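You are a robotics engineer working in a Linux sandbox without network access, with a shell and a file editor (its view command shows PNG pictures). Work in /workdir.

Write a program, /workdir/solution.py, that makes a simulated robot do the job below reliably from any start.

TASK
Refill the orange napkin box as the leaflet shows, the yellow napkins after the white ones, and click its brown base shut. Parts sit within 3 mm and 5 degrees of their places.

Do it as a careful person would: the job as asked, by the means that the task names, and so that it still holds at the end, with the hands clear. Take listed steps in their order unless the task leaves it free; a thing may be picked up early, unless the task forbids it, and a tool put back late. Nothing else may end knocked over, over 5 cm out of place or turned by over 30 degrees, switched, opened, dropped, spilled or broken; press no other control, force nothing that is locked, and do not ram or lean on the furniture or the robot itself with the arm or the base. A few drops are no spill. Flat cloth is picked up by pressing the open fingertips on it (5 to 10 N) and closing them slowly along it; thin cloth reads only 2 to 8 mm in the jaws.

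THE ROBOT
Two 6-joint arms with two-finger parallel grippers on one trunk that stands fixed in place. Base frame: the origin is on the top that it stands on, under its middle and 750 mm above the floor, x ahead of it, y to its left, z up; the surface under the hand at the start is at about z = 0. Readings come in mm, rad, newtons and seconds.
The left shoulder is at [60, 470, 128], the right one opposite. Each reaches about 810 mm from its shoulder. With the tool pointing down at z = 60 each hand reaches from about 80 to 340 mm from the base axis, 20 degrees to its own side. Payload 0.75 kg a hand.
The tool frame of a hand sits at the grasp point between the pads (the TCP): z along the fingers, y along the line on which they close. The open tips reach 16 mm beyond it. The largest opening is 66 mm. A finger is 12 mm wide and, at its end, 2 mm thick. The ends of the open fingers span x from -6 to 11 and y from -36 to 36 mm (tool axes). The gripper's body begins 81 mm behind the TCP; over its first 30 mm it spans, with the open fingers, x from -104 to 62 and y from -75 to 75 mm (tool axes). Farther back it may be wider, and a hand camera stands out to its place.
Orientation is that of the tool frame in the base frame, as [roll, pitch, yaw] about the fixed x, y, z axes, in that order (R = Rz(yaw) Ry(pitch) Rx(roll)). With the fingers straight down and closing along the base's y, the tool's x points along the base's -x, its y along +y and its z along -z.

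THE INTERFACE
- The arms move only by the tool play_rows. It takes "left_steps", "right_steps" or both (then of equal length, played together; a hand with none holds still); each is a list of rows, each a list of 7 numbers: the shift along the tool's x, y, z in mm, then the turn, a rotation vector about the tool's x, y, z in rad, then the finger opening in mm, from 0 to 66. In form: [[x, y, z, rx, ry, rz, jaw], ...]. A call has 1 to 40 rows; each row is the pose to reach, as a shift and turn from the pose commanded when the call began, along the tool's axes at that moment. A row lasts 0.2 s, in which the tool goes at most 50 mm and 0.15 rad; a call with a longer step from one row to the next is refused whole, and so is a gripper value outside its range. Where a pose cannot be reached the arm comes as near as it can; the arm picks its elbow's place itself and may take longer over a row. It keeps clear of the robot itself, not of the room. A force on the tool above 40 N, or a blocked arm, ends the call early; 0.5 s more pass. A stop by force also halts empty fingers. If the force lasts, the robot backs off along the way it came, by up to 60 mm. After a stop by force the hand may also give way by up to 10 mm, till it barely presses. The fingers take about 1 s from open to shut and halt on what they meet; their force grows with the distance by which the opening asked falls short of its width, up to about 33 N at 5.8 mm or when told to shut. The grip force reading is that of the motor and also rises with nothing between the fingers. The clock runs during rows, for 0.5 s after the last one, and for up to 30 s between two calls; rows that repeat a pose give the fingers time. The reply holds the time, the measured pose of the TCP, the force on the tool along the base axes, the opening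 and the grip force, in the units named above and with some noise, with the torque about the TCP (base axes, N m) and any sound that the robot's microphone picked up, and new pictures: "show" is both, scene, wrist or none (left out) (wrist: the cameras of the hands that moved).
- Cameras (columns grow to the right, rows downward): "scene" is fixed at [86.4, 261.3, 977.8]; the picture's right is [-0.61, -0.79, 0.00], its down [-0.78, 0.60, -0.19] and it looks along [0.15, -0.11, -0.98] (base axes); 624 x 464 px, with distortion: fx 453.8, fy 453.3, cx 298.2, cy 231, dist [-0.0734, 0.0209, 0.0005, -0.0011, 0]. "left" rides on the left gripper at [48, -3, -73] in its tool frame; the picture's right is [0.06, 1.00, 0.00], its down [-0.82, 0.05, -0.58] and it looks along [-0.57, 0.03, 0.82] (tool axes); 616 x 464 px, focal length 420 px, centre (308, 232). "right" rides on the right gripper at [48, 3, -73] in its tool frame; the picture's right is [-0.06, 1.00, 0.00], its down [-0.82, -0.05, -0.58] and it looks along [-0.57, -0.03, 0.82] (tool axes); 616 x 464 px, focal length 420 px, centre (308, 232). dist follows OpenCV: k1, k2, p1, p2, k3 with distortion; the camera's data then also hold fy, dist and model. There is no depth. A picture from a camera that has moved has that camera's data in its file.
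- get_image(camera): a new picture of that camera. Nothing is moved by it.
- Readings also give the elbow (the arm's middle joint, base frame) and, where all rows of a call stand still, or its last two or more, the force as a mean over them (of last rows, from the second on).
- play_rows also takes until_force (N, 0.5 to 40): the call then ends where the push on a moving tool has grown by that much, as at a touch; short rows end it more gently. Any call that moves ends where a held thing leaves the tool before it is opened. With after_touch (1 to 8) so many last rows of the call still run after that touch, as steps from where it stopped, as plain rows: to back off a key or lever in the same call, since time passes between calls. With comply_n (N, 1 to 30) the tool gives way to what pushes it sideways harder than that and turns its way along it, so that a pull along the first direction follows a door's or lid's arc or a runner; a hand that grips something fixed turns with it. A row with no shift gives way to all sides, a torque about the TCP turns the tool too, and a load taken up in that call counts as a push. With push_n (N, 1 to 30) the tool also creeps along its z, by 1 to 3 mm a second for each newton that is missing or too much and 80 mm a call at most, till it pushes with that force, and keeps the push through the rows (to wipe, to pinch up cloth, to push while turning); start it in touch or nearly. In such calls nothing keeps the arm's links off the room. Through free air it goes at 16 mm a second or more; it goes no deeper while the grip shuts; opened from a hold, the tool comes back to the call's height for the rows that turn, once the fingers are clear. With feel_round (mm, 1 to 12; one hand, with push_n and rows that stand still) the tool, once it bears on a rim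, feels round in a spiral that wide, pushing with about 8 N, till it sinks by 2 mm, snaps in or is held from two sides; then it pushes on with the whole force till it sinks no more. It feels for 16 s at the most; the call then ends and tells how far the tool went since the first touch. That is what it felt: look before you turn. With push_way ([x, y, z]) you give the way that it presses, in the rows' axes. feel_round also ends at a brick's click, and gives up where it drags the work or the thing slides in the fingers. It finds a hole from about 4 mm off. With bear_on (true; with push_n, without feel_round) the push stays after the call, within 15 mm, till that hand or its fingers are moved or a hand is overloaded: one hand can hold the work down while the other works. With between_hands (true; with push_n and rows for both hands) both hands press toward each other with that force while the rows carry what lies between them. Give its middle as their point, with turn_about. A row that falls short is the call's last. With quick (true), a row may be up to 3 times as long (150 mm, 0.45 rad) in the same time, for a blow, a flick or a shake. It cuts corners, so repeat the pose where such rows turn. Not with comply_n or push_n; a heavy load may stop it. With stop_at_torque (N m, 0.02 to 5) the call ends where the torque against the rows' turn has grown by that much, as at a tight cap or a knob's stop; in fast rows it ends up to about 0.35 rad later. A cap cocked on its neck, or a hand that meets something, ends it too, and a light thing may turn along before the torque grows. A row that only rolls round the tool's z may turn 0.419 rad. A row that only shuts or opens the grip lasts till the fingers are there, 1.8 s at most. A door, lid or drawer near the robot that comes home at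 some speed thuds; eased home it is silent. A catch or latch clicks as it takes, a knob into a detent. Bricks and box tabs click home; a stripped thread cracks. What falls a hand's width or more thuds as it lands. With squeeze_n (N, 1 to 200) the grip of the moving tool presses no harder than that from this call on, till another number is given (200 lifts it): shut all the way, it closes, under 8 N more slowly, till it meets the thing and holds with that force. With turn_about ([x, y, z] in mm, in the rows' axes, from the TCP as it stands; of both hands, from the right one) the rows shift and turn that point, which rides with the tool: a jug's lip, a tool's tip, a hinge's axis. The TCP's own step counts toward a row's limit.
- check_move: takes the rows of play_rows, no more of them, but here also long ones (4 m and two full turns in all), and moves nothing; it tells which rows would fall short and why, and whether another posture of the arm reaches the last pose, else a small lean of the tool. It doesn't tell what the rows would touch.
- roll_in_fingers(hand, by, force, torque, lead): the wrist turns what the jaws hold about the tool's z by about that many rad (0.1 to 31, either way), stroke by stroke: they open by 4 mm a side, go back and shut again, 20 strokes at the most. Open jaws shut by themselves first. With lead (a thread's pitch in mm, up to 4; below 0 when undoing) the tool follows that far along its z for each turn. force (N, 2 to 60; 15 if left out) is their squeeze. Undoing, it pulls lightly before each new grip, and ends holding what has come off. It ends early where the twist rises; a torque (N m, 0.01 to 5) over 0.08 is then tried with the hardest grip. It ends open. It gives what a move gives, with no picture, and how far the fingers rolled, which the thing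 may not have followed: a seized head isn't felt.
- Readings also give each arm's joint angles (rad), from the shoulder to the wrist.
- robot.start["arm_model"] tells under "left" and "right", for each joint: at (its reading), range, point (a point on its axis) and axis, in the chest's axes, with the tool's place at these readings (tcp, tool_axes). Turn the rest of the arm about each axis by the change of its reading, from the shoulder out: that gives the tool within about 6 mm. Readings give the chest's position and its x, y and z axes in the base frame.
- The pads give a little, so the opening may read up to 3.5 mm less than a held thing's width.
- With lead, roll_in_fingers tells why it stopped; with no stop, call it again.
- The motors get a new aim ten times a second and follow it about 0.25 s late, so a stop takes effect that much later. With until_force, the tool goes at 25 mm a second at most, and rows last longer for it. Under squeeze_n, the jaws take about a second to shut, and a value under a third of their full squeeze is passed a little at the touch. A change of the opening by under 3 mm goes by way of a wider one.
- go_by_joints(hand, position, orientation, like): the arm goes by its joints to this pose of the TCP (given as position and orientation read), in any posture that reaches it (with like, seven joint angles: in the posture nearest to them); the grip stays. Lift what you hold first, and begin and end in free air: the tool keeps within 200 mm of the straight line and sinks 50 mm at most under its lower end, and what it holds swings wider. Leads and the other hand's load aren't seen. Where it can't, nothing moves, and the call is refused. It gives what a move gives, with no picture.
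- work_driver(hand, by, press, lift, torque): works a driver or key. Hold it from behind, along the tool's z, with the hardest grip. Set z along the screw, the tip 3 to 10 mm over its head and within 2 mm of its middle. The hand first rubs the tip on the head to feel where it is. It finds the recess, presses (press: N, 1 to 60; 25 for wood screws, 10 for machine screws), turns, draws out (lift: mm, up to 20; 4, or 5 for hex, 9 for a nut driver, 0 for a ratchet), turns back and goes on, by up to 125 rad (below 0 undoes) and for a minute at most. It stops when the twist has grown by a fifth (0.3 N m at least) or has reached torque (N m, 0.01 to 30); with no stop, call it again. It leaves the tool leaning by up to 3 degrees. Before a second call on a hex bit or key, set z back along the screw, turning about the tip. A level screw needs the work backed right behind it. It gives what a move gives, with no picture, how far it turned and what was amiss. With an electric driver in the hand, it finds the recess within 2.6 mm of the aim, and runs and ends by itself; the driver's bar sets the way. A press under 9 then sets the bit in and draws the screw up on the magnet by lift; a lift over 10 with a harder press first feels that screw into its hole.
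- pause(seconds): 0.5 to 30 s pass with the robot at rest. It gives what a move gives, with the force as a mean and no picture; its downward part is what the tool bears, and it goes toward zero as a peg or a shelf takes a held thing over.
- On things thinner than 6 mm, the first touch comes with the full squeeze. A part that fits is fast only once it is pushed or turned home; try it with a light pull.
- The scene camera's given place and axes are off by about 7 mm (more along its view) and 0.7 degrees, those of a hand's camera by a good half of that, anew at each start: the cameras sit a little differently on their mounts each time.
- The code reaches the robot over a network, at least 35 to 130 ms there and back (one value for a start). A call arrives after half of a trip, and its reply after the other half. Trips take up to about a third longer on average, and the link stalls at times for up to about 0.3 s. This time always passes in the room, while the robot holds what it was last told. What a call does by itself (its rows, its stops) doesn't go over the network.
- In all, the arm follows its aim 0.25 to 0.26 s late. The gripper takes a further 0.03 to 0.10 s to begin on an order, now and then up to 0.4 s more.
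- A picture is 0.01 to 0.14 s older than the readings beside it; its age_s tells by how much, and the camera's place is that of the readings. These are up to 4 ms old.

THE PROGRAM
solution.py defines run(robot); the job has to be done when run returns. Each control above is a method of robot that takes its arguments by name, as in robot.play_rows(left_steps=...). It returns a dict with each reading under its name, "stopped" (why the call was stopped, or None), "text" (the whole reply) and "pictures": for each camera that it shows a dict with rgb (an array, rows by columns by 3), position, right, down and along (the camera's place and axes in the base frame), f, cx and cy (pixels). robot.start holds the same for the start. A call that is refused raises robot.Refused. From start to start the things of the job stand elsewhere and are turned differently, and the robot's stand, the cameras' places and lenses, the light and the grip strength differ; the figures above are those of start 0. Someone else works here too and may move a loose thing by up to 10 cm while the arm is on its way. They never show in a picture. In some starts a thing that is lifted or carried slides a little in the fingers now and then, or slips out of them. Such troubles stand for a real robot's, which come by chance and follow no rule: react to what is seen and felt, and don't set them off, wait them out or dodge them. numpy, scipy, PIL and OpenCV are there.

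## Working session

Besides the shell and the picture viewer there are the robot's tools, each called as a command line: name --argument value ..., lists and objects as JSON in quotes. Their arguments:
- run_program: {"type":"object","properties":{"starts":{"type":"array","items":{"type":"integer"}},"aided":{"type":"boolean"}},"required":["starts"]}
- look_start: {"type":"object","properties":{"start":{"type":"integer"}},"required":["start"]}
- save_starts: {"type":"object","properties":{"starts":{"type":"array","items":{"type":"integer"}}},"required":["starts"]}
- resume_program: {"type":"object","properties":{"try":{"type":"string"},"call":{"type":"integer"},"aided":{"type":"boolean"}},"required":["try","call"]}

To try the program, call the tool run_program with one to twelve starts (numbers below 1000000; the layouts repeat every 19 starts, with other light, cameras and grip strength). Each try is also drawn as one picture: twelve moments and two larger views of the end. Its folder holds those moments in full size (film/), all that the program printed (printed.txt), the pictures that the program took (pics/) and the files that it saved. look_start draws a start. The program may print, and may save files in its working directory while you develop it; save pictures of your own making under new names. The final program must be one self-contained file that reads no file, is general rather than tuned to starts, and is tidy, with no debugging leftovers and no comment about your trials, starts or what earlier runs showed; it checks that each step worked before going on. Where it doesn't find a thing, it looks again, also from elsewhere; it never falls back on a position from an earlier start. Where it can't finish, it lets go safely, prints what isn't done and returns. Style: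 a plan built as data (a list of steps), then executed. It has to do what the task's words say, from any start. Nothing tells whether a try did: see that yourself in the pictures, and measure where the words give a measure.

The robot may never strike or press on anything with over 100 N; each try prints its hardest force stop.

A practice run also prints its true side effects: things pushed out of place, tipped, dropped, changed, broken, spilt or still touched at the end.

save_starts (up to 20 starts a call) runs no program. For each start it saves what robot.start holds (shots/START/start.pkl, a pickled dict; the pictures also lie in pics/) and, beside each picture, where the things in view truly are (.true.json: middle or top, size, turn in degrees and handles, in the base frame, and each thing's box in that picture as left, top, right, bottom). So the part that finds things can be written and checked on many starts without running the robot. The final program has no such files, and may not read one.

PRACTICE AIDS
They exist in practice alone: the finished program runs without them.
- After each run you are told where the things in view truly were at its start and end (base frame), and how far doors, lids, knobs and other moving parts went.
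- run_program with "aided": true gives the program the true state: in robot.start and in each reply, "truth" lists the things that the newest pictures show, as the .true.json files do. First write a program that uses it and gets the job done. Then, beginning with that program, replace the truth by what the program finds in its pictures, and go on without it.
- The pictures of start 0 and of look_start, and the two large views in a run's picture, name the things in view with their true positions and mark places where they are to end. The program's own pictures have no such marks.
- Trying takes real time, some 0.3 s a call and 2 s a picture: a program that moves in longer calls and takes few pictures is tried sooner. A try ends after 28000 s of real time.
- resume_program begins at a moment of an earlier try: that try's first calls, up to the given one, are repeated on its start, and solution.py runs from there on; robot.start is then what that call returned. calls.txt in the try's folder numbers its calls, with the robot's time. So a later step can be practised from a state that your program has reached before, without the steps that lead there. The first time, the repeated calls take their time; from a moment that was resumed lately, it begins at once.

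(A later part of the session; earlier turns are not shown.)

```bash
cd /workdir && cat dev/kin.py dev/xh.py dev/x3.py dev/build.py dev/dbg.py dev/lib.py; cat v/tab.txt
```

```text
import numpy as np
from scipy.spatial.transform import Rotation as Rot
def rv(v): return Rot.from_rotvec(v).as_matrix()
def logr(R): return Rot.from_matrix(R).as_rotvec()
def pose(R=None,p=(0,0,0)):
    T=np.eye(4)
    if R is not None: T[:3,:3]=R
    T[:3,3]=p
    return T
def inv(T): return pose(T[:3,:3].T,-T[:3,:3].T@T[:3,3])
def unit(v):
    v=np.asarray(v,float); return v/np.linalg.norm(v)
def frame(z,x):
    z=unit(z); x=unit(np.asarray(x,float)-z*np.dot(x,z)); return np.column_stack([x,np.cross(z,x),z])
class Chain:
    def __init__(s,start,hand):
        m=start['arm_model'][hand]
        s.at=np.array(m['at']); s.range=np.array(m['range']); s.axis=np.array(m['axis'],float)
        c=np.array(start['chest position']); s.point=np.array(m['point'])+c
        s.T0=pose(Rot.from_matrix(np.array(m['tool_axes']).T).as_matrix(),np.array(m['tcp'])+c)
        s.idx=[i for i in range(7) if np.linalg.norm(s.axis[i])>.5]
    def fk(s,q,jac=False):
        T=np.eye(4); ax=[];pt=[]
        for i in s.idx:
            a=unit(s.axis[i]); ax.append(T[:3,:3]@a); pt.append(T[:3,:3]@s.point[i]+T[:3,3])
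            R=rv(a*(q[i]-s.at[i])); T=T@pose(R,s.point[i]-R@s.point[i])
        T=T@s.T0
        if not jac: return T
        ax=np.array(ax);pt=np.array(pt)
        return T,np.vstack([np.cross(ax,T[:3,3]-pt).T,ax.T]),pt
    def ik(s,T,q):
        q=np.array(q,float); W=np.array([1,1,1,200,200,200.])
        for it in range(60):
            F,J,_=s.fk(q,True)
            e=np.r_[T[:3,3]-F[:3,3],logr(T[:3,:3]@F[:3,:3].T)]*W
            if np.linalg.norm(e)<.05: break
            J=J*W[:,None]
            d=np.linalg.solve(J.T@J+np.eye(6)*25,J.T@e)
            q[s.idx]+=d*min(1,.3/np.abs(d).max())
            q=np.clip(q,s.range[:,0],s.range[:,1])
        return q,np.linalg.norm(e)
import pickle
class H:
    def __init__(s,robot):
        s.r=robot; s.last=robot.start; s.log=[]
        s.cmd={h:s.read(h) for h in('left','right')}; s.jaw={'left':66,'right':66}
    def read(s,h): return pose(Rot.from_euler('xyz',s.last[h+'_orientation']).as_matrix(),s.last[h+'_position'])
    def go(s,h,T,jaw=None,show=None,v=35,w=.12,tag='',**k):
        if jaw is not None: s.jaw[h]=jaw
        D=inv(s.cmd[h])@T; d=D[:3,3]; r=logr(D[:3,:3])
        n=int(max(np.linalg.norm(d)/v,np.linalg.norm(r)/w))+1
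        rows=[list(d*i/n)+list(r*i/n)+[s.jaw[h]] for i in range(1,n+1)]
        rows+=[rows[-1]]*2
        if show: k['show']=show
        s.last=s.r.play_rows(**{h+'_steps':rows},**k); s.cmd[h]=T
        s.log.append((tag,h,T,s.last))
        M=s.read(h)
        if s.last['stopped']: print(tag,h,'cmd',T[:3,3].round(1),'err',(M[:3,3]-T[:3,3]).round(1),np.degrees(logr(M[:3,:3]@T[:3,:3].T)).round(2),'F',s.last[h+'_contact_force'],'q',s.last[h+'_joint angles'],s.last['stopped'],s.last['time_s'])
        return s.last
CAM={'left':pose(np.column_stack([[.06,1,0],[-.82,.05,-.58],[-.57,.03,.82]]),[48,-3,-73]),'right':pose(np.column_stack([[-.06,1,0],[-.82,-.05,-.58],[-.57,-.03,.82]]),[48,3,-73])}
def look(target,az,el,dist):
    az=np.radians(az); 
    h=np.array([np.cos(az),np.sin(az),0]); up=np.array([0,0,1.])
    e=np.radians(el); a=h*np.cos(e)-up*np.sin(e)
    t=e+np.radians(35); z=h*np.cos(t)-up*np.sin(t); x=-h*np.sin(t)-up*np.cos(t)
    return pose(frame(z,x),np.array(target)-a*(dist-87))
def roll(T,a): return T@pose(rv([0,0,np.radians(a)]))
def run(robot):
    h=H(robot); rng=np.random.default_rng(1)
    h.go('right',pose(h.cmd['right'][:3,:3],[300,-300,280]))
    h.go('right',look([450,-100,400],30,-10,300))
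    h.go('left',look([450,250,400],-20,-10,300))
    for j in (66,56,46,36,26,14,66):
        for a in('left','right'): h.go(a,h.cmd[a],jaw=j,tag='jaw'); h.go(a,h.cmd[a],jaw=j,show='wrist',tag='jaw')
    h.go('right',look([250,120,300],80,-5,300))
    for a in (0,45,90,135):
        h.go('left',roll(pose(frame([0,0,-1],[0,1,0]),[270,120,250]),-a+80),tag='gr',jaw=40)
        h.log.append(('grpic','right',h.cmd['right'],robot.get_image(camera='right')))
    h.go('right',pose(h.cmd['right'][:3,:3],[250,-300,300]))
    T=pose(frame([.25,-.66,-.7],[1,.38,0]),[250,0,170])
    h.go('left',T)
    ch=Chain(robot.start,'left'); q,_=ch.ik(T,h.last['left_joint angles'])
    sg=np.array([.5,1,0,-1,.6,1,.6])
    for d in [4]*10+[-4]*16+[4]*12+[-2]*20+[10]*4+[-10]*5+[30,-30,30,-30,60,-60]:
        q=q+sg*d/1000; h.go('left',ch.fk(q),tag='loop')
    for i in range(3): h.log.append(('loop','left',h.cmd['left'],robot.pause(seconds=2)))
    print(robot.check_move(left_steps=[[0,0,100,0,0,0,40],[0,0,500,0,0,0,40]]))
    pickle.dump((robot.start,h.log),open('log.pkl','wb'))
import sys,glob,re
def build(final=False,extra=None):
    parts=[open(f).read() for f in sorted(glob.glob('/workdir/src/*.py'))]
    s=''.join(parts)
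    if final: return ''.join(l for l in s.splitlines(True) if not l.rstrip().endswith('#D'))
    s=parts[0]+open('/workdir/dev/dbg.py').read()+''.join(parts[1:])
    if extra: s+='\n'+open(extra).read()
    s+='''
_run=run
def run(robot):
    spy=Spy(robot)
    try: _run(spy)
    finally: spy.dump()
''' if 'def run(' in s else ''
    return s
if __name__=='__main__':
    a=sys.argv[1:] 
    open('/workdir/solution.py','w').write(build(a==['final'],a[0] if a and a[0]!='final' else None))
import pickle as _pk, os as _os
from PIL import Image as _Im
np.set_printoptions(precision=1, suppress=True, linewidth=200)
_DBG = {'n': 0, 'log': [], 'on': True, 'last': None, 'truth': {}}
def dbg_draw(view, fits, scale=2):
    im = cv2.resize(view.raw, None, fx=scale, fy=scale, interpolation=cv2.INTER_CUBIC).copy()
    for f in fits:
        if hasattr(f, 'dots'):
            for u, c in zip(*f.dots):
                cv2.circle(im, tuple(((u + .5) * scale - .5).round().astype(int).tolist()), 1, (0, 255, 0) if c > .3 else (255, 0, 255), -1)
    return im
def dbg_fit(view, shape, fit):
    if not _DBG['on']: return
    view.fits = getattr(view, 'fits', []) + [fit]
    if not hasattr(view, 'name'):
        _DBG['n'] += 1; view.name = 'fit_%03d_c%03d.jpg' % (_DBG['n'], len(_DBG['log']))
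    _Im.fromarray(dbg_draw(view, view.fits)).save(view.name, quality=88)
def dbg(*a):
    print('[%d]' % len(_DBG['log']), *[np.round(x, 2) if isinstance(x, (float, np.floating)) else x for x in a])
def d6(d): return '%s %s' % (np.round(d[:3], 1), np.round(d[3:] / DEG, 1))
def dbg_truth(*names):
    T = _DBG['last'] or []
    box = [t for t in T if t['name'] == 'orange napkin box'] or _DBG.get('box')
    if not box: return
    _DBG['box'] = box; b = box[0]
    for t in T:
        if any(n in t['name'] for n in names) and 'centre' in t:
            d = np.subtract(t['centre'], b['centre'])
            if np.hypot(*d[:2]) < 150: dbg('   truth', t['name'], 'rel', d + [0, 0, 30], 'yaw', (t['yaw'] - b['yaw'] + 45) % 90 - 45, 'tilt', t['tilt'], 'box', b['centre'], b['yaw'])
class Spy:
    def __init__(s, robot):
        s._r = robot; s.start = robot.start; s.Refused = robot.Refused; _DBG['last'] = robot.start.get('truth')
    def __getattr__(s, name):
        f = getattr(s._r, name)
        def g(**k):
            r = f(**k); _DBG['log'].append((name, k, r))
            if r.get('truth'): _DBG['last'] = r['truth']
            extra = [l for l in r['text'].split('\n') if not l.startswith(('left_', 'right_', 'chest', 'time_s', 'left joints', 'right joints', 'stops so far', 'taken', 'truth', 'pictures'))]
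            if extra and name != 'check_move': dbg('   TEXT', extra)
            return r
        return g
    def dump(s): _pk.dump((s.start, _DBG['log']), open('log.pkl', 'wb'))
import sys; sys.path.insert(0,'/workdir/dev')
from build import build
exec(compile(build(),'sol','exec')); _DBG['on']=False
import pickle,json,glob
from PIL import Image
def rect(v,T,z,x0,x1,y0,y1,k=10,plane='xy'):
    a,b=np.meshgrid(np.arange(x0,x1,1/k),np.arange(y1,y0,-1/k))
    P=np.stack([a,b,a*0+z],-1) if plane=='xy' else np.stack([a*0+z,a,b],-1) if plane=='yz' else np.stack([a,a*0+z,b],-1)
    uv=v.project(place(T,P)).astype(np.float32)
    im=cv2.remap(v.raw,uv[...,0],uv[...,1],cv2.INTER_CUBIC); im=(255*np.clip(im/np.percentile(im,99),0,1)**.8).astype(np.uint8)
    for x in range(int(np.ceil(x0/5))*5,int(x1),5):
        for y in range(int(np.ceil(y0/5))*5,int(y1),5): cv2.circle(im,(int((x-x0)*k),int((y1-y)*k)),1,(0,255,255),-1)
    for x in range(int(np.ceil(x0/10))*10,int(x1),10): cv2.putText(im,str(x),(int((x-x0)*k),12),0,.4,(0,255,0))
    for y in range(int(np.ceil(y0/10))*10,int(y1),10): cv2.putText(im,str(y),(0,int((y1-y)*k)),0,.4,(0,255,0))
    return im
def tpose(t,z): return level(*t['centre'][:2],z,t['yaw']*DEG)
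def grid(ims,cols,out='v/a.png',size=None):
    h=max(i.shape[0] for i in ims); w=max(i.shape[1] for i in ims); G=np.zeros((h*((len(ims)+cols-1)//cols),w*cols,3),np.uint8)
    for k,i in enumerate(ims): G[k//cols*h:k//cols*h+i.shape[0],k%cols*w:k%cols*w+i.shape[1]]=i
    im=Image.fromarray(G)
    if size: im.thumbnail((size,size),Image.LANCZOS)
    im.save(out)
== 0 L [295.1, 414.1, 329.8] R [290.0, -5.5, 226.7] cam [ 86.4 261.3 977.8] [-0.0, -0.1, 128.1]
    brown snap base [326.0, 152.0, 36.0] [119.0, 119.0, 14.0] -91.0 0
    full napkin box [350.0, -240.0, 35.0] [116.0, 116.0, 60.0] -82.0 180
    full napkin box base [350.0, -240.0, 7.0] [119.0, 119.0, 14.0] -82.0 180
    lifter plate [297.0, 307.0, 15.0] [104.0, 104.0, 15.0] -174.0 0
    napkin box base [504.0, 435.0, 7.0] [119.0, 119.0, 14.0] -88.0 0
    napkin box leaflet [581.0, 111.0, 133.0] [420.0, 193.0, 265.0] -98.0 0
    orange napkin box [305.0, -72.0, 30.0] [116.0, 116.0, 60.0] -120.0 0
    pepper shaker [580.0, -270.0, 44.0] [42.0, 42.0, 88.0] -90.0 0
    refill board [330.0, 294.0, 19.0] [420.0, 140.0, 38.0] -91.0 0
    salt shaker [570.0, -200.0, 44.0] [42.0, 42.0, 88.0] -90.0 0
    standing paper napkin [349.0, -240.0, 90.0] None None None
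    white napkin wad [333.0, 435.0, 61.0] [105.0, 105.0, 14.0] -90.0 90
    white napkin wad [334.0, 483.0, 61.0] [105.0, 105.0, 14.0] -90.0 90
    yellow napkin wad [332.0, 388.0, 61.0] [105.0, 105.0, 14.0] -90.0 90
== 1 L [352.4, 485.3, 301.3] R [396.5, -469.8, 296.8] cam [ -35.4  171.3 1122.7] [0.0, 0.0, 128.0]
    boxed napkin stack [300.0, -240.0, 22.0] None None None
    brown snap base [252.0, 165.0, 36.0] [119.0, 119.0, 14.0] -93.0 0
    full napkin box [300.0, -240.0, 35.0] [116.0, 116.0, 60.0] -82.0 180
    lifter plate [290.0, 279.0, 15.0] [104.0, 104.0, 15.0] 156.0 0
    napkin box [593.0, 443.0, 30.0] [116.0, 116.0, 60.0] -105.0 0
    napkin box base [442.0, 490.0, 7.0] [119.0, 119.0, 14.0] -98.0 0
    open paper napkin [290.0, -480.0, 1.0] None None None
    orange napkin box [273.0, -48.0, 30.0] [116.0, 116.0, 60.0] -103.0 0
    pepper shaker [530.0, -270.0, 44.0] [42.0, 42.0, 88.0] -90.0 0
    refill board [260.0, 306.0, 19.0] [420.0, 140.0, 38.0] -93.0 0
    sponge [510.0, -410.0, 16.0] None None None
    spray bottle [540.0, -560.0, 135.0] [111.0, 58.0, 270.0] 110.0 0
    standing paper napkin [299.0, -240.0, 90.0] None None None
    white napkin wad [269.0, 448.0, 61.0] [105.0, 105.0, 14.0] -94.0 90
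    white napkin wad [271.0, 496.0, 61.0] [105.0, 105.0, 14.0] -94.0 90
    yellow napkin wad [265.0, 400.0, 61.0] [105.0, 105.0, 14.0] -94.0 90
== 2 L [323.6, 395.5, 286.6] R [396.8, -470.8, 283.2] cam [-142.4  -73.3 1100.4] [0.0, 0.0, 128.1]
    boxed napkin stack [300.0, -240.0, 22.0] None None None
    brown snap base [260.0, 123.0, 36.0] [119.0, 119.0, 14.0] -90.0 0
    full napkin box [300.0, -240.0, 35.0] [116.0, 116.0, 60.0] -82.0 180
    lifter plate [240.0, 270.0, 15.0] [104.0, 104.0, 15.0] -68.0 0
    napkin box base [431.0, 471.0, 7.0] [119.0, 119.0, 14.0] -95.0 0
    open paper napkin [290.0, -480.0, 1.0] None None None
    orange napkin box [208.0, -71.0, 30.0] [116.0, 116.0, 60.0] -144.0 0
    pepper shaker [530.0, -270.0, 44.0] [42.0, 42.0, 88.0] -90.0 0
    refill board [260.0, 265.0, 19.0] [420.0, 140.0, 38.0] -90.0 0
    sponge [510.0, -410.0, 16.0] None None None
    spray bottle [540.0, -560.0, 135.0] [111.0, 58.0, 270.0] 110.0 0
    spray bottle trigger [553.0, -594.0, 225.0] None None None
    standing paper napkin [299.0, -240.0, 90.0] None None None
    white napkin wad [260.0, 407.0, 61.0] [105.0, 105.0, 14.0] -89.0 90
    white napkin wad [261.0, 454.0, 61.0] [105.0, 105.0, 14.0] -89.0 90
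    yellow napkin wad [260.0, 359.0, 61.0] [105.0, 105.0, 14.0] -89.0 90
== 3 L [288.1, 207.4, 288.2] R [289.1, -27.6, 260.6] cam [ 54.2 -71.9 952.9] [0.1, -0.2, 128.0]
    boxed napkin stack [350.0, -290.0, 22.0] None None None
    brown snap base [310.0, 73.0, 36.0] [119.0, 119.0, 14.0] -90.0 0
    full napkin box [350.0, -290.0, 35.0] [116.0, 116.0, 60.0] -82.0 180
    full napkin box base [350.0, -290.0, 7.0] [119.0, 119.0, 14.0] -82.0 180
    lifter plate [305.0, 192.0, 15.0] [104.0, 104.0, 15.0] -179.0 0
    napkin box base [484.0, 462.0, 7.0] [119.0, 119.0, 14.0] -103.0 0
    napkin box leaflet [534.0, 53.0, 133.0] [420.0, 193.0, 265.0] -92.0 0
    orange napkin box [221.0, -128.0, 30.0] [116.0, 116.0, 60.0] -151.0 0
    refill board [310.0, 215.0, 19.0] [420.0, 140.0, 38.0] -90.0 0
    salt shaker [570.0, -250.0, 44.0] [42.0, 42.0, 88.0] -90.0 0
    standing paper napkin [349.0, -290.0, 90.0] None None None
    white napkin wad [310.0, 357.0, 61.0] [105.0, 105.0, 14.0] -90.0 90
    white napkin wad [310.0, 405.0, 61.0] [105.0, 105.0, 14.0] -90.0 90
    yellow napkin wad [310.0, 309.0, 61.0] [105.0, 105.0, 14.0] -90.0 90
== 4 L [314.9, 330.4, 306.8] R [396.9, -470.0, 302.8] cam [-149.  -103.8 1074.3] [0.0, -0.0, 128.0]
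    boxed napkin stack [300.0, -290.0, 22.0] None None None
    brown snap base [261.0, 107.0, 36.0] [119.0, 119.0, 14.0] -88.0 0
    full napkin box [300.0, -290.0, 35.0] [116.0, 116.0, 60.0] -82.0 180
    full napkin box base [300.0, -290.0, 7.0] [119.0, 119.0, 14.0] -82.0 180
    lifter plate [305.0, 248.0, 15.0] [104.0, 104.0, 15.0] -47.0 0
    napkin box base [449.0, 432.0, 7.0] [119.0, 119.0, 14.0] -111.0 0
    open paper napkin [290.0, -530.0, 1.0] None None None
    orange napkin box [264.0, -95.0, 30.0] [116.0, 116.0, 60.0] -75.0 0
    pepper shaker [530.0, -320.0, 44.0] [42.0, 42.0, 88.0] -90.0 0
    refill board [255.0, 249.0, 19.0] [420.0, 140.0, 38.0] -88.0 0
    sponge [510.0, -460.0, 16.0] None None None
    spray bottle [540.0, -610.0, 135.0] [111.0, 58.0, 270.0] 110.0 0
    standing paper napkin [299.0, -290.0, 90.0] None None None
    white napkin wad [249.0, 439.0, 61.0] [105.0, 105.0, 14.0] -91.0 90
    white napkin wad [250.0, 391.0, 61.0] [105.0, 105.0, 14.0] -90.0 90
    yellow napkin wad [252.0, 343.0, 61.0] [105.0, 105.0, 14.0] -90.0 90
== 5 L [306.3, 469.8, 339.0] R [396.0, -469.8, 204.3] cam [ -64.4   40.3 1118.6] [0.0, 0.0, 127.9]
    boxed napkin stack [300.0, -240.0, 22.0] None None None
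    brown snap base [268.0, 159.0, 36.0] [119.0, 119.0, 14.0] -87.0 0
    full napkin box [300.0, -240.0, 35.0] [116.0, 116.0, 60.0] -82.0 180
    full napkin box base [300.0, -240.0, 7.0] [119.0, 119.0, 14.0] -82.0 180
    lifter plate [288.0, 303.0, 15.0] [104.0, 104.0, 15.0] -53.0 0
< truncated lines 258-270 >
...ne
    brown snap base [301.0, 102.0, 36.0] [119.0, 119.0, 14.0] -96.0 0
    full napkin box [350.0, -290.0, 35.0] [116.0, 116.0, 60.0] -82.0 180
    full napkin box base [350.0, -290.0, 7.0] [119.0, 119.0, 14.0] -82.0 180
    lifter plate [344.0, 216.0, 15.0] [104.0, 104.0, 15.0] 10.0 0
    open paper napkin [340.0, -530.0, 1.0] None None None
    orange napkin box [270.0, -95.0, 30.0] [116.0, 116.0, 60.0] 35.0 0
    pepper shaker [580.0, -320.0, 44.0] [42.0, 42.0, 88.0] -90.0 0
    salt shaker [570.0, -250.0, 44.0] [42.0, 42.0, 88.0] -90.0 0
    sponge [560.0, -460.0, 16.0] None None None
    spray bottle [590.0, -610.0, 135.0] [111.0, 58.0, 270.0] 110.0 0
    spray bottle trigger [603.0, -644.0, 225.0] None None None
    standing paper napkin [349.0, -290.0, 90.0] None None None
    white napkin wad [329.0, 384.0, 61.0] [105.0, 105.0, 14.0] -97.0 90
    white napkin wad [334.0, 432.0, 61.0] [105.0, 105.0, 14.0] -97.0 90
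    yellow napkin wad [324.0, 336.0, 61.0] [105.0, 105.0, 14.0] -97.0 90
== 7 L [292.4, 299.8, 330.3] R [395.6, -470.2, 204.6] cam [ -57.4  -82.6 1090.8] [0.1, 0.1, 128.0]
    boxed napkin stack [300.0, -290.0, 22.0] None None None
    brown snap base [276.0, 106.0, 36.0] [119.0, 119.0, 14.0] -88.0 0
    full napkin box [300.0, -290.0, 35.0] [116.0, 116.0, 60.0] -82.0 180
    full napkin box base [300.0, -290.0, 7.0] [119.0, 119.0, 14.0] -82.0 180
    lifter plate [293.0, 250.0, 15.0] [104.0, 104.0, 15.0] -123.0 0
    open paper napkin [290.0, -530.0, 1.0] None None None
    orange napkin box [260.0, -104.0, 30.0] [116.0, 116.0, 60.0] 80.0 0
    pepper shaker [530.0, -320.0, 44.0] [42.0, 42.0, 88.0] -90.0 0
    salt shaker [520.0, -250.0, 44.0] [42.0, 42.0, 88.0] -90.0 0
    sponge [510.0, -460.0, 16.0] None None None
    spray bottle [540.0, -610.0, 135.0] [111.0, 58.0, 270.0] 110.0 0
    spray bottle trigger [553.0, -644.0, 225.0] None None None
    standing paper napkin [299.0, -290.0, 90.0] None None None
    white napkin wad [262.0, 437.0, 61.0] [105.0, 105.0, 14.0] -88.0 90
    white napkin wad [264.0, 389.0, 61.0] [105.0, 105.0, 14.0] -89.0 90
    yellow napkin wad [266.0, 341.0, 61.0] [105.0, 105.0, 14.0] -89.0 90
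== 8 L [270.9, 228.9, 309.5] R [395.9, -469.9, 204.8] cam [-173.9  -65.9 1055.1] [-0.1, -0.1, 128.1]
    boxed napkin stack [300.0, -290.0, 22.0] None None None
    brown snap base [270.0, 81.0, 36.0] [119.0, 119.0, 14.0] -85.0 0
    full napkin box [300.0, -290.0, 35.0] [116.0, 116.0, 60.0] -82.0 180
    full napkin box base [300.0, -290.0, 7.0] [119.0, 119.0, 14.0] -82.0 180
    lifter plate [259.0, 196.0, 15.0] [104.0, 104.0, 15.0] 74.0 0
    open paper napkin [290.0, -530.0, 1.0] None None None
    orange napkin box [227.0, -100.0, 30.0] [116.0, 116.0, 60.0] 85.0 0
    pepper shaker [530.0, -320.0, 44.0] [42.0, 42.0, 88.0] -90.0 0
    refill board [258.0, 223.0, 19.0] [420.0, 140.0, 38.0] -85.0 0
    sponge [510.0, -460.0, 16.0] None None None
    spray bottle [540.0, -610.0, 135.0] [111.0, 58.0, 270.0] 110.0 0
    spray bottle trigger [553.0, -644.0, 225.0] None None None
    standing paper napkin [299.0, -290.0, 90.0] None None None
    white napkin wad [241.0, 412.0, 61.0] [105.0, 105.0, 14.0] -85.0 90
    white napkin wad [246.0, 364.0, 61.0] [105.0, 105.0, 14.0] -85.0 90
    yellow napkin wad [250.0, 317.0, 61.0] [105.0, 105.0, 14.0] -85.0 90
== 9 L [363.2, 434.0, 257.5] R [395.9, -470.3, 205.2] cam [ -51.3  212.4 1094.9] [0.0, -0.0, 128.0]
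    boxed napkin stack [350.0, -240.0, 22.0] None None None
    brown snap base [285.0, 144.0, 36.0] [119.0, 119.0, 14.0] -99.0 0
    full napkin box [350.0, -240.0, 35.0] [116.0, 116.0, 60.0] -82.0 180
    full napkin box base [350.0, -240.0, 7.0] [119.0, 119.0, 14.0] -82.0 180
    lifter plate [234.0, 272.0, 15.0] [104.0, 104.0, 15.0] 178.0 8
    napkin box base [496.0, 462.0, 7.0] [119.0, 119.0, 14.0] -91.0 0
    open paper napkin [340.0, -480.0, 1.0] None None None
    orange napkin box [211.0, -47.0, 30.0] [116.0, 116.0, 60.0] 10.0 0
    refill board [308.0, 284.0, 19.0] [420.0, 140.0, 38.0] -99.0 0
    sponge [560.0, -410.0, 16.0] None None None
    spray bottle [590.0, -560.0, 135.0] [111.0, 58.0, 270.0] 110.0 0
    spray bottle trigger [603.0, -594.0, 225.0] None None None
    standing paper napkin [349.0, -240.0, 90.0] None None None
    white napkin wad [331.0, 424.0, 61.0] [105.0, 105.0, 14.0] -96.0 90
    white napkin wad [338.0, 472.0, 61.0] [105.0, 105.0, 14.0] -96.0 90
    yellow napkin wad [323.0, 377.0, 61.0] [105.0, 105.0, 14.0] -96.0 90
== 10 L [382.3, 431.4, 262.5] R [396.5, -469.3, 258.2] cam [-259.  -235.9 1385.6] [0.0, -0.0, 128.0]
    boxed napkin stack [300.0, -290.0, 22.0] None None None
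    brown snap base [267.0, 97.0, 36.0] [119.0, 119.0, 14.0] -87.0 0
    full napkin box [300.0, -290.0, 35.0] [116.0, 116.0, 60.0] -82.0 180
    lifter plate [217.0, 239.0, 15.0] [104.0, 104.0, 15.0] 102.0 0
    napkin box [600.0, 408.0, 30.0] [116.0, 116.0, 60.0] -94.0 0
    napkin box base [442.0, 426.0, 7.0] [119.0, 119.0, 14.0] -87.0 0
    open paper napkin [290.0, -530.0, 1.0] None None None
    orange napkin box [236.0, -81.0, 30.0] [116.0, 116.0, 60.0] 66.0 0
    pepper shaker [530.0, -320.0, 44.0] [42.0, 42.0, 88.0] -90.0 0
    sponge [510.0, -460.0, 16.0] None None None
    spray bottle [540.0, -610.0, 135.0] [111.0, 58.0, 270.0] 110.0 0
    spray bottle trigger [553.0, -644.0, 225.0] None None None
    standing paper napkin [299.0, -290.0, 90.0] None None None
    white napkin wad [249.0, 429.0, 61.0] [105.0, 105.0, 14.0] -85.0 90
    white napkin wad [252.0, 381.0, 61.0] [105.0, 105.0, 14.0] -85.0 90
    yellow napkin wad [255.0, 333.0, 61.0] [105.0, 105.0, 14.0] -85.0 90
== 11 L [283.8, 351.5, 286.9] R [396.7, -469.6, 281.9] cam [-124.6 -217.5 1090.5] [-0.1, 0.1, 128.0]
    boxed napkin stack [300.0, -290.0, 22.0] None None None
    brown snap base [275.0, 104.0, 36.0] [119.0, 119.0, 14.0] -86.0 0
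    full napkin box [300.0, -290.0, 35.0] [116.0, 116.0, 60.0] -82.0 180
    lifter plate [193.0, 239.0, 15.0] [104.0, 104.0, 15.0] 128.0 6
    napkin box base [452.0, 376.0, 7.0] [119.0, 119.0, 14.0] -86.0 0
    open paper napkin [290.0, -530.0, 1.0] None None None
    orange napkin box [175.0, -116.0, 30.0] [116.0, 116.0, 60.0] -84.0 0
    pepper shaker [530.0, -320.0, 44.0] [42.0, 42.0, 88.0] -90.0 0
    refill board [264.0, 246.0, 19.0] [420.0, 140.0, 38.0] -86.0 0
    sponge [510.0, -460.0, 16.0] None None None
    spray bottle [540.0, -610.0, 135.0] [111.0, 58.0, 270.0] 110.0 0
    spray bottle trigger [553.0, -644.0, 225.0] None None None
    standing paper napkin [299.0, -290.0, 90.0] None None None
    white napkin wad [249.0, 435.0, 61.0] [105.0, 105.0, 14.0] -83.0 90
    white napkin wad [253.0, 387.0, 61.0] [105.0, 105.0, 14.0] -83.0 90
    yellow napkin wad [257.0, 339.0, 61.0] [105.0, 105.0, 14.0] -83.0 90
== 12 L [287.7, 304.4, 329.3] R [289.5, -23.4, 228.1] cam [-32.7  82.9 963.8] [0.1, -0.1, 127.9]
    boxed napkin stack [300.0, -290.0, 22.0] None None None
    brown snap base [259.0, 85.0, 36.0] [119.0, 119.0, 14.0] -95.0 0
    full napkin box [300.0, -290.0, 35.0] [116.0, 116.0, 60.0] -82.0 180
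    full napkin box base [300.0, -290.0, 7.0] [119.0, 119.0, 14.0] -82.0 180
    lifter plate [213.0, 227.0, 15.0] [104.0, 104.0, 15.0] 144.0 0
    napkin box base [452.0, 424.0, 7.0] [119.0, 119.0, 14.0] -91.0 0
    napkin box leaflet [500.0, 82.0, 133.0] [420.0, 193.0, 265.0] -94.0 0
    orange napkin box [229.0, -112.0, 30.0] [116.0, 116.0, 60.0] 59.0 0
    pepper shaker [530.0, -320.0, 44.0] [42.0, 42.0, 88.0] -90.0 0
    refill board [272.0, 226.0, 19.0] [420.0, 140.0, 38.0] -95.0 0
    salt shaker [520.0, -250.0, 44.0] [42.0, 42.0, 88.0] -90.0 0
    standing paper napkin [299.0, -290.0, 90.0] None None None
    white napkin wad [285.0, 368.0, 61.0] [105.0, 105.0, 14.0] -93.0 90
    white napkin wad [289.0, 416.0, 61.0] [105.0, 105.0, 14.0] -93.0 90
    yellow napkin wad [280.0, 320.0, 61.0] [105.0, 105.0, 14.0] -93.0 90
== 13 L [278.3, 312.8, 313.0] R [395.8, -469.9, 204.9] cam [-420.1 -506.   713.3] [-0.0, -0.1, 127.9]
    brown snap base [270.0, 84.0, 36.0] [119.0, 119.0, 14.0] -85.0 0
    full napkin box [300.0, -290.0, 35.0] [116.0, 116.0, 60.0] -82.0 180
    full napkin box base [300.0, -290.0, 7.0] [119.0, 119.0, 14.0] -82.0 180
    lifter plate [202.0, 192.0, 15.0] [104.0, 104.0, 15.0] -66.0 0
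    napkin box base [446.0, 399.0, 7.0] [119.0, 119.0, 14.0] -92.0 0
    open paper napkin [290.0, -530.0, 1.0] None None None
    orange napkin box [259.0, -107.0, 30.0] [116.0, 116.0, 60.0] -35.0 0
    pepper shaker [530.0, -320.0, 44.0] [42.0, 42.0, 88.0] -90.0 0
    refill board [259.0, 225.0, 19.0] [420.0, 140.0, 38.0] -85.0 0
    salt shaker [520.0, -250.0, 44.0] [42.0, 42.0, 88.0] -90.0 0
    sponge [510.0, -460.0, 16.0] None None None
    spray bottle [540.0, -610.0, 135.0] [111.0, 58.0, 270.0] 110.0 0
    standing paper napkin [299.0, -290.0, 90.0] None None None
    white napkin wad [244.0, 415.0, 61.0] [105.0, 105.0, 14.0] -83.0 90
    white napkin wad [248.0, 367.0, 61.0] [105.0, 105.0, 14.0] -83.0 90
    yellow napkin wad [252.0, 319.0, 61.0] [105.0, 105.0, 14.0] -83.0 90
== 14 L [388.8, 316.6, 229.7] R [290.4, -1.1, 229.6] cam [-159.1   28.8 1274.2] [0.1, -0.0, 128.1]
    brown snap base [321.0, 123.0, 36.0] [119.0, 119.0, 14.0] -89.0 0
    full napkin box [350.0, -240.0, 35.0] [116.0, 116.0, 60.0] -82.0 180
    full napkin box base [350.0, -240.0, 7.0] [119.0, 119.0, 14.0] -82.0 180
    lifter plate [341.0, 245.0, 15.0] [104.0, 104.0, 15.0] 143.0 0
    napkin box [627.0, 463.0, 30.0] [116.0, 116.0, 60.0] -117.0 0
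    napkin box base [489.0, 540.0, 7.0] [119.0, 119.0, 14.0] -110.0 0
    napkin box leaflet [537.0, 100.0, 133.0] [420.0, 193.0, 265.0] -89.0 0
    orange napkin box [339.0, -72.0, 30.0] [116.0, 116.0, 60.0] 67.0 0
    pepper shaker [580.0, -270.0, 44.0] [42.0, 42.0, 88.0] -90.0 0
    refill board [320.0, 265.0, 19.0] [420.0, 140.0, 38.0] -89.0 0
    salt shaker [570.0, -200.0, 44.0] [42.0, 42.0, 88.0] -90.0 0
    standing paper napkin [349.0, -240.0, 90.0] None None None
    white napkin wad [317.0, 455.0, 61.0] [105.0, 105.0, 14.0] -90.0 90
    white napkin wad [318.0, 407.0, 61.0] [105.0, 105.0, 14.0] -90.0 90
    yellow napkin wad [318.0, 359.0, 61.0] [105.0, 105.0, 14.0] -90.0 90
== 15 L [329.6, 378.0, 260.4] R [395.8, -469.4, 204.7] cam [  -0.   -50.9 1117.1] [0.1, 0.1, 128.0]
    boxed napkin stack [350.0, -240.0, 22.0] None None None
    brown snap base [313.0, 150.0, 36.0] [119.0, 119.0, 14.0] -92.0 0
    full napkin box [350.0, -240.0, 35.0] [116.0, 116.0, 60.0] -82.0 180
    full napkin box base [350.0, -240.0, 7.0] [119.0, 119.0, 14.0] -82.0 180
    lifter plate [337.0, 293.0, 15.0] [104.0, 104.0, 15.0] -66.0 0
    napkin box base [495.0, 433.0, 7.0] [119.0, 119.0, 14.0] -86.0 0
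    open paper napkin [340.0, -480.0, 1.0] None None None
    orange napkin box [254.0, -29.0, 30.0] [116.0, 116.0, 60.0] -100.0 0
    refill board [318.0, 291.0, 19.0] [420.0, 140.0, 38.0] -92.0 0
    sponge [560.0, -410.0, 16.0] None None None
    spray bottle [590.0, -560.0, 135.0] [111.0, 58.0, 270.0] 110.0 0
    spray bottle trigger [603.0, -594.0, 225.0] None None None
    standing paper napkin [349.0, -240.0, 90.0] None None None
    white napkin wad [323.0, 433.0, 61.0] [105.0, 105.0, 14.0] -93.0 90
    white napkin wad [325.0, 481.0, 61.0] [105.0, 105.0, 14.0] -93.0 90
    yellow napkin wad [321.0, 385.0, 61.0] [105.0, 105.0, 14.0] -93.0 90
== 16 L [286.1, 305.9, 351.6] R [395.7, -470.1, 204.6] cam [-184.5 -419.1  916.6] [-0.2, 0.1, 128.1]
    boxed napkin stack [350.0, -240.0, 22.0] None None None
    brown snap base [303.0, 153.0, 36.0] [119.0, 119.0, 14.0] -94.0 0
    full napkin box [350.0, -240.0, 35.0] [116.0, 116.0, 60.0] -82.0 180
    full napkin box base [350.0, -240.0, 7.0] [119.0, 119.0, 14.0] -82.0 180
    lifter plate [275.0, 283.0, 15.0] [104.0, 104.0, 15.0] -80.0 0
    open paper napkin [340.0, -480.0, 1.0] None None None
    orange napkin box [334.0, -40.0, 30.0] [116.0, 116.0, 60.0] -82.0 0
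    pepper shaker [580.0, -270.0, 44.0] [42.0, 42.0, 88.0] -90.0 0
    refill board [312.0, 295.0, 19.0] [420.0, 140.0, 38.0] -94.0 0
    salt shaker [570.0, -200.0, 44.0] [42.0, 42.0, 88.0] -90.0 0
    sponge [560.0, -410.0, 16.0] None None None
    spray bottle [590.0, -560.0, 135.0] [111.0, 58.0, 270.0] 110.0 0
    standing paper napkin [349.0, -240.0, 90.0] None None None
    white napkin wad [322.0, 436.0, 61.0] [105.0, 105.0, 14.0] -92.0 90
    white napkin wad [325.0, 484.0, 61.0] [105.0, 105.0, 14.0] -92.0 90
    yellow napkin wad [319.0, 389.0, 61.0] [105.0, 105.0, 14.0] -92.0 90
== 17 L [336.8, 248.8, 229.3] R [348.1, -64.3, 227.2] cam [ 17.7 -11.7 961.4] [0.0, 0.0, 128.0]
    boxed napkin stack [300.0, -290.0, 22.0] None None None
    brown snap base [270.0, 78.0, 36.0] [119.0, 119.0, 14.0] -93.0 0
    full napkin box [300.0, -290.0, 35.0] [116.0, 116.0, 60.0] -82.0 180
    full napkin box base [300.0, -290.0, 7.0] [119.0, 119.0, 14.0] -82.0 180
    lifter plate [278.0, 199.0, 15.0] [104.0, 104.0, 15.0] -108.0 0
    napkin box [601.0, 353.0, 30.0] [116.0, 116.0, 60.0] -94.0 0
    napkin box base [443.0, 370.0, 7.0] [119.0, 119.0, 14.0] -87.0 0
    napkin box leaflet [503.0, 24.0, 133.0] [420.0, 193.0, 265.0] -90.0 0
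    orange napkin box [224.0, -131.0, 30.0] [116.0, 116.0, 60.0] 79.0 0
    pepper shaker [530.0, -320.0, 44.0] [42.0, 42.0, 88.0] -90.0 0
    refill board [277.0, 220.0, 19.0] [420.0, 140.0, 38.0] -93.0 0
    salt shaker [520.0, -250.0, 44.0] [42.0, 42.0, 88.0] -90.0 0
    standing paper napkin [299.0, -290.0, 90.0] None None None
    white napkin wad [283.0, 362.0, 61.0] [105.0, 105.0, 14.0] -93.0 90
    white napkin wad [285.0, 410.0, 61.0] [105.0, 105.0, 14.0] -93.0 90
    yellow napkin wad [281.0, 314.0, 61.0] [105.0, 105.0, 14.0] -93.0 90
== 18 L [279.2, 311.7, 353.8] R [289.9, -5.8, 226.7] cam [ 51.7 145.7 967.6] [0.1, 0.1, 128.1]
    brown snap base [310.0, 144.0, 36.0] [119.0, 119.0, 14.0] -93.0 0
    full napkin box [350.0, -240.0, 35.0] [116.0, 116.0, 60.0] -82.0 180
    full napkin box base [350.0, -240.0, 7.0] [119.0, 119.0, 14.0] -82.0 180
    lifter plate [340.0, 259.0, 15.0] [104.0, 104.0, 15.0] 68.0 0
    napkin box base [490.0, 471.0, 7.0] [119.0, 119.0, 14.0] -93.0 0
    napkin box leaflet [556.0, 125.0, 133.0] [420.0, 193.0, 265.0] -95.0 0
    orange napkin box [268.0, -55.0, 30.0] [116.0, 116.0, 60.0] -38.0 0
    pepper shaker [580.0, -270.0, 44.0] [42.0, 42.0, 88.0] -90.0 0
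    refill board [317.0, 286.0, 19.0] [420.0, 140.0, 38.0] -93.0 0
    salt shaker [570.0, -200.0, 44.0] [42.0, 42.0, 88.0] -90.0 0
    standing paper napkin [349.0, -240.0, 90.0] None None None
    white napkin wad [324.0, 428.0, 61.0] [105.0, 105.0, 14.0] -94.0 90
    white napkin wad [327.0, 476.0, 61.0] [105.0, 105.0, 14.0] -94.0 90
    yellow napkin wad [322.0, 380.0, 61.0] [105.0, 105.0, 14.0] -94.0 90
```

View /workdir/start0/pics/000_scene.png

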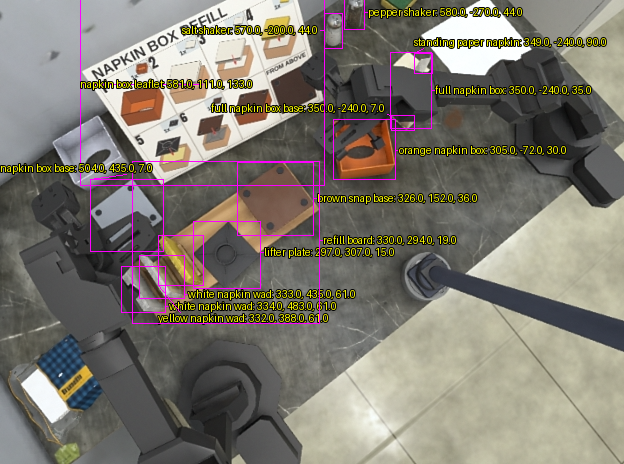

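```bash
cd /workdir && cat dev/vis.py | sed -n 1,400p | grep -n -A28 "def fingers\|def calib\|^FING" | head -90; cat dev/an10.py dev/an11.py dev/an12.py; cat dev/sheet.py; ls runs/004_start0 runs/004_start0/pics
```

```text
150:FING=np.array([[17.1,20.4,-26],[9.4,0,16.5],[-.8,0,16.3],[-16.4,4.2,-26]])
151:def fingers():
152-    s=Shape(); eye=np.array([48,0,-73.])
153-    for sg in(-1,1):
154-        V=(FING+[0,33,0])*[1,sg,1]; mid=V.mean(0)
155-        for a,b in zip(V,V[1:]):
156-            t=unit(b-a)
157-            for u in np.linspace(.08,.92,int(np.linalg.norm(b-a)/1.2)):
158-                p=a+u*(b-a); v=unit(eye-p); m=unit(np.cross(t,v)); m*=np.sign(m@(p-mid))
159-                s.add(p,t,unit(m+v),unit(m-v),0,1,'f')
160-    return s.done('dark')
161:FINGERS=fingers()
162-def toolpose(r,h): return pose(Rot.from_euler('xyz',r[h+'_orientation']).as_matrix(),r[h+'_position'])
163:def calib(r,h):
164-    v=View(r['pictures'][h]); v.pose=inv(toolpose(r,h))@v.pose; sig=[5,5,5,.003,.003,.003]
165-    fits=[refine(v,FINGERS,T,sig,prior=np.eye(4)) for _,T in search(v,FINGERS,[pose(p=[0,0,z]) for z in(-6,-3,0,3,6)],36)]
166-    T,q,d=max(fits,key=lambda f:f[1]); v.pose=inv(T)@v.pose
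167-    m=np.zeros((v.h,v.w),np.uint8)
168-    for sg in(-1,1):
169-        u=v.project((FING+[0,33,0])*[1,sg,1]); u[0]=u[1]+unit(u[0]-u[1])*900; u[3]=u[2]+unit(u[3]-u[2])*900
170-        cv2.fillPoly(m,[u.round().astype(np.int32)],1)
171-    return v.pose,cv2.dilate(m,np.ones((9,9)))>0
exec(open('dev/an8.py').read().split("if __name__")[0])
import json
S={}
def add(k,v,P):
    u=v.project(P); ok=(u>5).all(1)&(u[:,0]<v.w-5)&(u[:,1]<v.h-5)
    if v.mask is not None: ok[ok]&=~v.mask[u[ok,1].astype(int),u[ok,0].astype(int)]
    if ok.sum()>5: S.setdefault(k,[]).append([np.median(sample(x,u[ok])) for x in(v.a,v.b,v.l)])
g=lambda a,b,z:np.array([[x,y,z] for x in np.linspace(*a,5) for y in np.linspace(*b,5)])
def do(v,T,c):
    B=tpose(T['brown snap base'],38)
    add(c+'base',v,apply(B,g((-25,25),(-25,25),4)))
    Y=tpose(T['yellow napkin wad'],61)
    add(c+'lifter',v,apply(tpose(T['lifter plate'],10),g((-25,25),(-25,25),0)))
    add(c+'box',v,apply(tpose(T['orange napkin box'],40),g((-35,35),(-35,35),0)))
for s in range(19):
    st=pickle.load(open(f'shots/{s}/start.pkl','rb'))
    T={t['name']:t for t in json.load(open(f'shots/{s}/pics/000_scene.true.json'))['things']}
    do(View(st['pictures']['scene']),T,'scene ')
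    for h in('left','right'): do(View(st['pictures'][h]),T,'wrist ')
for k,v in S.items(): print(k,len(v),np.percentile(v,[5,25,50,75,95],axis=0).T)
im=np.zeros((700,1400,3),np.uint8)
for j,cs in enumerate((['scene'],['left','right'])):
  for s in range(19):
    st=pickle.load(open(f'shots/{s}/start.pkl','rb'))
    for c in cs:
        v=View(st['pictures'][c]); e=cv2.Laplacian(v.rgb.sum(2),-1); m=(cv2.blur(np.abs(e),(5,5))<6)&(v.l>35)
        x=np.clip((v.a[m]+.3)*500,0,699).astype(int)[::7]+700*j; y=np.clip((1.6-v.b[m])*350,0,699).astype(int)[::7]
        im[y,x]=v.raw[m][::7]
  for a in np.arange(-.2,1.1,.1): cv2.putText(im,'%.1f'%a,(int((a+.3)*500)+700*j,695),0,.4,(0,255,0)); cv2.line(im,(int((a+.3)*500)+700*j,670),(int((a+.3)*500)+700*j,685),(0,255,0))
  for b in np.arange(-.2,1.6,.1): cv2.putText(im,'%.1f_'%b,(700*j,int((1.6-b)*350)),0,.4,(0,255,0))
Image.fromarray(im).save('v/a.png')
import pickle
exec(open('dev/kin.py').read()); exec(open('dev/vis.py').read())
np.set_printoptions(precision=1,suppress=True,linewidth=200)
D=pickle.load(open('v/fits2.pkl','rb'))
for s in(0,1,7):
  st,L=pickle.load(open(f'runs/004_start{s}/log.pkl','rb'))
  for hand in('right','left'):
    ch=Chain(st,hand); Q=[(k,np.array(r[hand+'_joint angles'])) for k,(tag,h,T,r) in enumerate(L) if h==hand]
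    dirs={k:np.clip((b-a)/.01,-1,1)[ch.idx] for (k0,a),(k,b) in zip(Q,Q[1:])}
    rows=[]
    for tag in D:
      for C,T,q,s_,k,h,T0,r in D[tag]:
        if s_!=s or h!=hand or q<(.88 if tag=='box' else .6): continue
        M=toolpose(r,h); g=gap(T0@inv(T)@M,M); _,J,_=ch.fk(np.array(r[h+'_joint angles']),True); rows.append((tag,g,J,dirs[k],M))
        if s==0 and hand=='left': print(tag,M[:3,3],g[:3],np.degrees(g[3:]),dirs[k])
    A=np.vstack([r[2][3:] for r in rows]); y=np.hstack([r[1][3:] for r in rows]); x=np.linalg.solve(A.T@A+np.eye(6)*.003,A.T@y)
    print(s,hand,len(rows),'dq',np.degrees(x),'rms %.2f'%np.degrees(A@x-y).std())
    y=np.hstack([r[1][:3] for r in rows])
    for name,f in(('const',lambda r:np.eye(3)),('const+play',lambda r:np.c_[np.eye(3),r[2][:3,:3]*r[3][:3]/1000]),('J+play',lambda r:np.c_[r[2][:3,:5]/1000,r[2][:3,:3]*r[3][:3]/1000]),('const+J+play',lambda r:np.c_[np.eye(3),r[2][:3,:5]/1000,r[2][:3,:3]*r[3][:3]/1000])):
        A=np.vstack([f(r) for r in rows]); x=np.linalg.solve(A.T@A+np.eye(A.shape[1])*.003,A.T@y); print('   ',name,x,'rms %.2f'%(A@x-y).std())
exec(open('dev/lib.py').read())
def base(th=3.5,fx=44,fr=8,fz=5,sk=55):
    s=Shape('brown').block(59.5,0,th,top=.7,bottom=.7).block(sk,-8,0,bottom=.4)
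    for a in(-1,1):
        for b in(-1,1): s.circle([a*fx,b*fx,fz],fr,16,SPOT)
    return s
L=pickle.load(open('runs/003_start0/log.pkl','rb')); tr={t['name']:t for t in L[3][3]['truth']}; T0=tpose(tr['brown snap base'],38)
ims=[]
for k in(3,4,5):
    v=View(L[k][3]['pictures']['right'])
    for fx in(43,44,44.5,45,46,47,48):
        f=locate(v,base(fx=fx),[T0@spin(Z,a)@shift(z=z) for a in(-.12,0,.12) for z in(-10,0,10)],90,[30,30,30,.1,.1,.1]); print(k,fx,round(f.share,2),end='; ')
        if fx==43 or f.share>best.share: best=f
    print(); T=squared_to(best.T,0)
    if k<5: ims.append(rect(v,T,5,-65,65,-65,65,5))
    else: ims+= [rect(v,T,-55,-65,0,-20,10,10,'yz'),rect(v,T,-55,0,65,-20,10,10,'yz')]
grid(ims[:2]+[np.vstack(ims[2:])],3)
import sys,glob
from PIL import Image,ImageDraw
def sheet(files,out,cols=3,scale=1,rot=True):
    w,h=int(624*scale),int(464*scale)
    im=Image.new('RGB',(w*min(cols,len(files)),h*((len(files)+cols-1)//cols)))
    for i,f in enumerate(files):
        a=Image.open(f).convert('RGB')
        if rot and ('left' in f or 'right' in f): a=a.rotate(180)
        a=a.resize((w,h),Image.LANCZOS); ImageDraw.Draw(a).text((3,3),f.split('/')[-1],fill=(0,255,0))
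        im.paste(a,(w*(i%cols),h*(i//cols)))
    im.save(out)
if __name__=='__main__':
    sheet(sys.argv[4:],sys.argv[1],int(sys.argv[2]),float(sys.argv[3]))
runs/004_start0:
calls.txt
film
film.png
log.pkl
pics
printed.txt
solution.py

runs/004_start0/pics:
000_left.json
000_left.png
000_right.json
000_right.png
000_scene.json
000_scene.png
002_right.json
002_right.png
004_right.json
004_right.png
005_right.json
005_right.png
006_right.json
006_right.png
008_right.json
008_right.png
009_right.json
009_right.png
010_right.json
010_right.png
012_right.json
012_right.png
013_right.json
013_right.png
014_right.json
014_right.png
016_right.json
016_right.png
019_right.json
019_right.png
023_right.json
023_right.png
026_right.json
026_right.png
030_right.json
030_right.png
034_right.json
034_right.png
037_right.json
037_right.png
041_right.json
041_right.png
044_right.json
044_right.png
046_right.json
046_right.png
047_right.json
047_right.png
051_left.json
051_left.png
052_left.json
052_left.png
053_left.json
053_left.png
055_left.json
055_left.png
056_left.json
056_left.png
057_left.json
057_left.png
059_left.json
059_left.png
060_left.json
060_left.png
061_left.json
061_left.png
063_left.json
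063_left.png
064_left.json
064_left.png
065_left.json
065_left.png
067_left.json
067_left.png
068_left.json
068_left.png
069_left.json
069_left.png
071_left.json
071_left.png
072_left.json
072_left.png
074_left.json
074_left.png
075_left.json
075_left.png
079_left.json
079_left.png
082_left.json
082_left.png
086_left.json
086_left.png
089_left.json
089_left.png
093_left.json
093_left.png
096_left.json
096_left.png
100_left.json
100_left.png
103_left.json
103_left.png
```

```bash
cd /workdir && ls runs/003_start0/pics/*.png | tr '\n' ' '; python3 dev/sheet.py v/a.png 3 0.8 $(ls runs/003_start0/pics/*_right.png runs/003_start0/pics/*_left.png | sed -n 3,14p); python3 - <<'E'
import pickle
st=pickle.load(open('shots/0/start.pkl','rb'))
print(st.keys()); print(st['arm_model']); print(st['text'][:1500])
E
```

```text
runs/003_start0/pics/000_left.png runs/003_start0/pics/000_right.png runs/003_start0/pics/000_scene.png runs/003_start0/pics/002_right.png runs/003_start0/pics/002_scene.png runs/003_start0/pics/003_right.png runs/003_start0/pics/004_right.png runs/003_start0/pics/005_right.png runs/003_start0/pics/007_right.png runs/003_start0/pics/008_right.png runs/003_start0/pics/012_left.png runs/003_start0/pics/014_left.png runs/003_start0/pics/015_left.png runs/003_start0/pics/015_scene.png runs/003_start0/pics/016_right.png runs/003_start0/pics/017_left.png runs/003_start0/pics/017_scene.png runs/003_start0/pics/018_right.png runs/003_start0/pics/019_left.png runs/003_start0/pics/019_scene.png runs/003_start0/pics/020_right.png dict_keys(['stopped', 'text', 'time_s', 'left_position', 'left_orientation', 'left_contact_force', 'left_torque', 'left_grip_width', 'left_gripper_force', 'left_joint angles', 'left_elbow', 'right_position', 'right_orientation', 'right_contact_force',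 'right_torque', 'right_grip_width', 'right_gripper_force', 'right_joint angles', 'right_elbow', 'chest position', 'chest axes', 'pictures', 'arm_model'])
{'left': {'at': [0.23126, -0.32865, 0.0, 1.56539, 0.00262, 1.91148, 0.23108], 'range': [[-3.05433, 3.05433], [-1.81514, 1.22173], [0.0, 0.0], [0.03491, 3.10669], [-3.05433, 3.05433], [-1.8326, 2.19911], [-3.05433, 3.05433]], 'point': [[60.0, 470.0, -48.0], [60.0, 470.0, 0.0], [60.0, 470.0, 0.0], [20.6, 479.3, 303.2], [204.5, 436.0, 368.8], [296.5, 414.3, 401.6], [295.8, 414.2, 296.8]], 'axis': [[0.0, 0.0, -1.0], [0.2292, 0.9734, 0.0], [0.0, 0.0, 0.0], [0.2292, 0.9734, 0.0], [-0.9196, 0.2165, -0.3278], [0.23, 0.9732, -0.0026], [0.007, 0.001, 1.0]], 'slides': [False, False, False, False, False, False, False], 'tcp': [295.2, 414.1, 201.8], 'tool_axes': [[-1.0, 0.0003, 0.0063], [0.0003, 1.0, -0.001], [-0.0063, -0.001, -1.0]]}, 'right': {'at': [1.1109, 0.72955, 0.0, 0.45047, 0.00175, 1.97851, 1.10863], 'range': [[-3.05433, 3.05433], [-1.81514, 1.22173], [0.0, 0.0], [0.03491, 3.10669], [-3.05433, 3.05433], [-1.8326, 2.19911], [-3.05433, 3.05433]], 'point': [[60.0, -470.0, -48.0], [60.0, -470.0, 0.0], [60.0, -470.0, 0.0], [168.5, -251.0, 184.0], [250.5, -85.3, 260.2], [291.6, -2.5, 298.3], [290.6, -4.0, 193.5]], 'axis': [[0.0, 0.0, 1.0], [-0.8961, 0.4439, 0.0], [0.0, 0.0, 0.0], [-0.8961, 0.4439, 0.0], [0.4104, 0.8285, 0.3809], [-0.8964, 0.4432, 0.0017], [-0.009, -0.0144, -0.9999]], 'slides': [False, False, False, False, False, False, False], 'tcp': [289.9, -5.4, 98.6], 'tool_axes': [[-1.0, -0.002, 0.0082], [-0.0022, 0.9999, -0.0144], [-0.0082, -0.0144, -0.9999]]}}
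time_s: 0.0
left_position: [295.1, 414.1, 329.8]
left_orientation: [-3.14, -0.007, -3.142]
left_contact_force: [-0.4, 1.3, 1.0]
left_torque: [-0.01, -0.01, -0.03]
left_grip_width: 65.8
left_gripper_force: 0.0
left_joint angles: [0.23, -0.328, 0.0, 1.566, 0.003, 1.911, 0.23]
left_elbow: [23.0, 476.5, 433.9]
right_position: [290.0, -5.5, 226.7]
right_orientation: [-3.128, -0.009, -3.139]
right_contact_force: [0.8, 1.6, 1.0]
right_torque: [-0.05, -0.01, 0.03]
right_grip_width: 66.0
right_gripper_force: 0.1
right_joint angles: [1.11, 0.73, 0.0, 0.45, 0.002, 1.979, 1.108]
right_elbow: [168.8, -251.7, 313.7]
chest position: [-0.0, -0.1, 128.1]
chest axes: [[1.0, -0.0002, 0.0], [0.0002, 1.0, 0.0], [0.0, 0.0, 1.0]]
```

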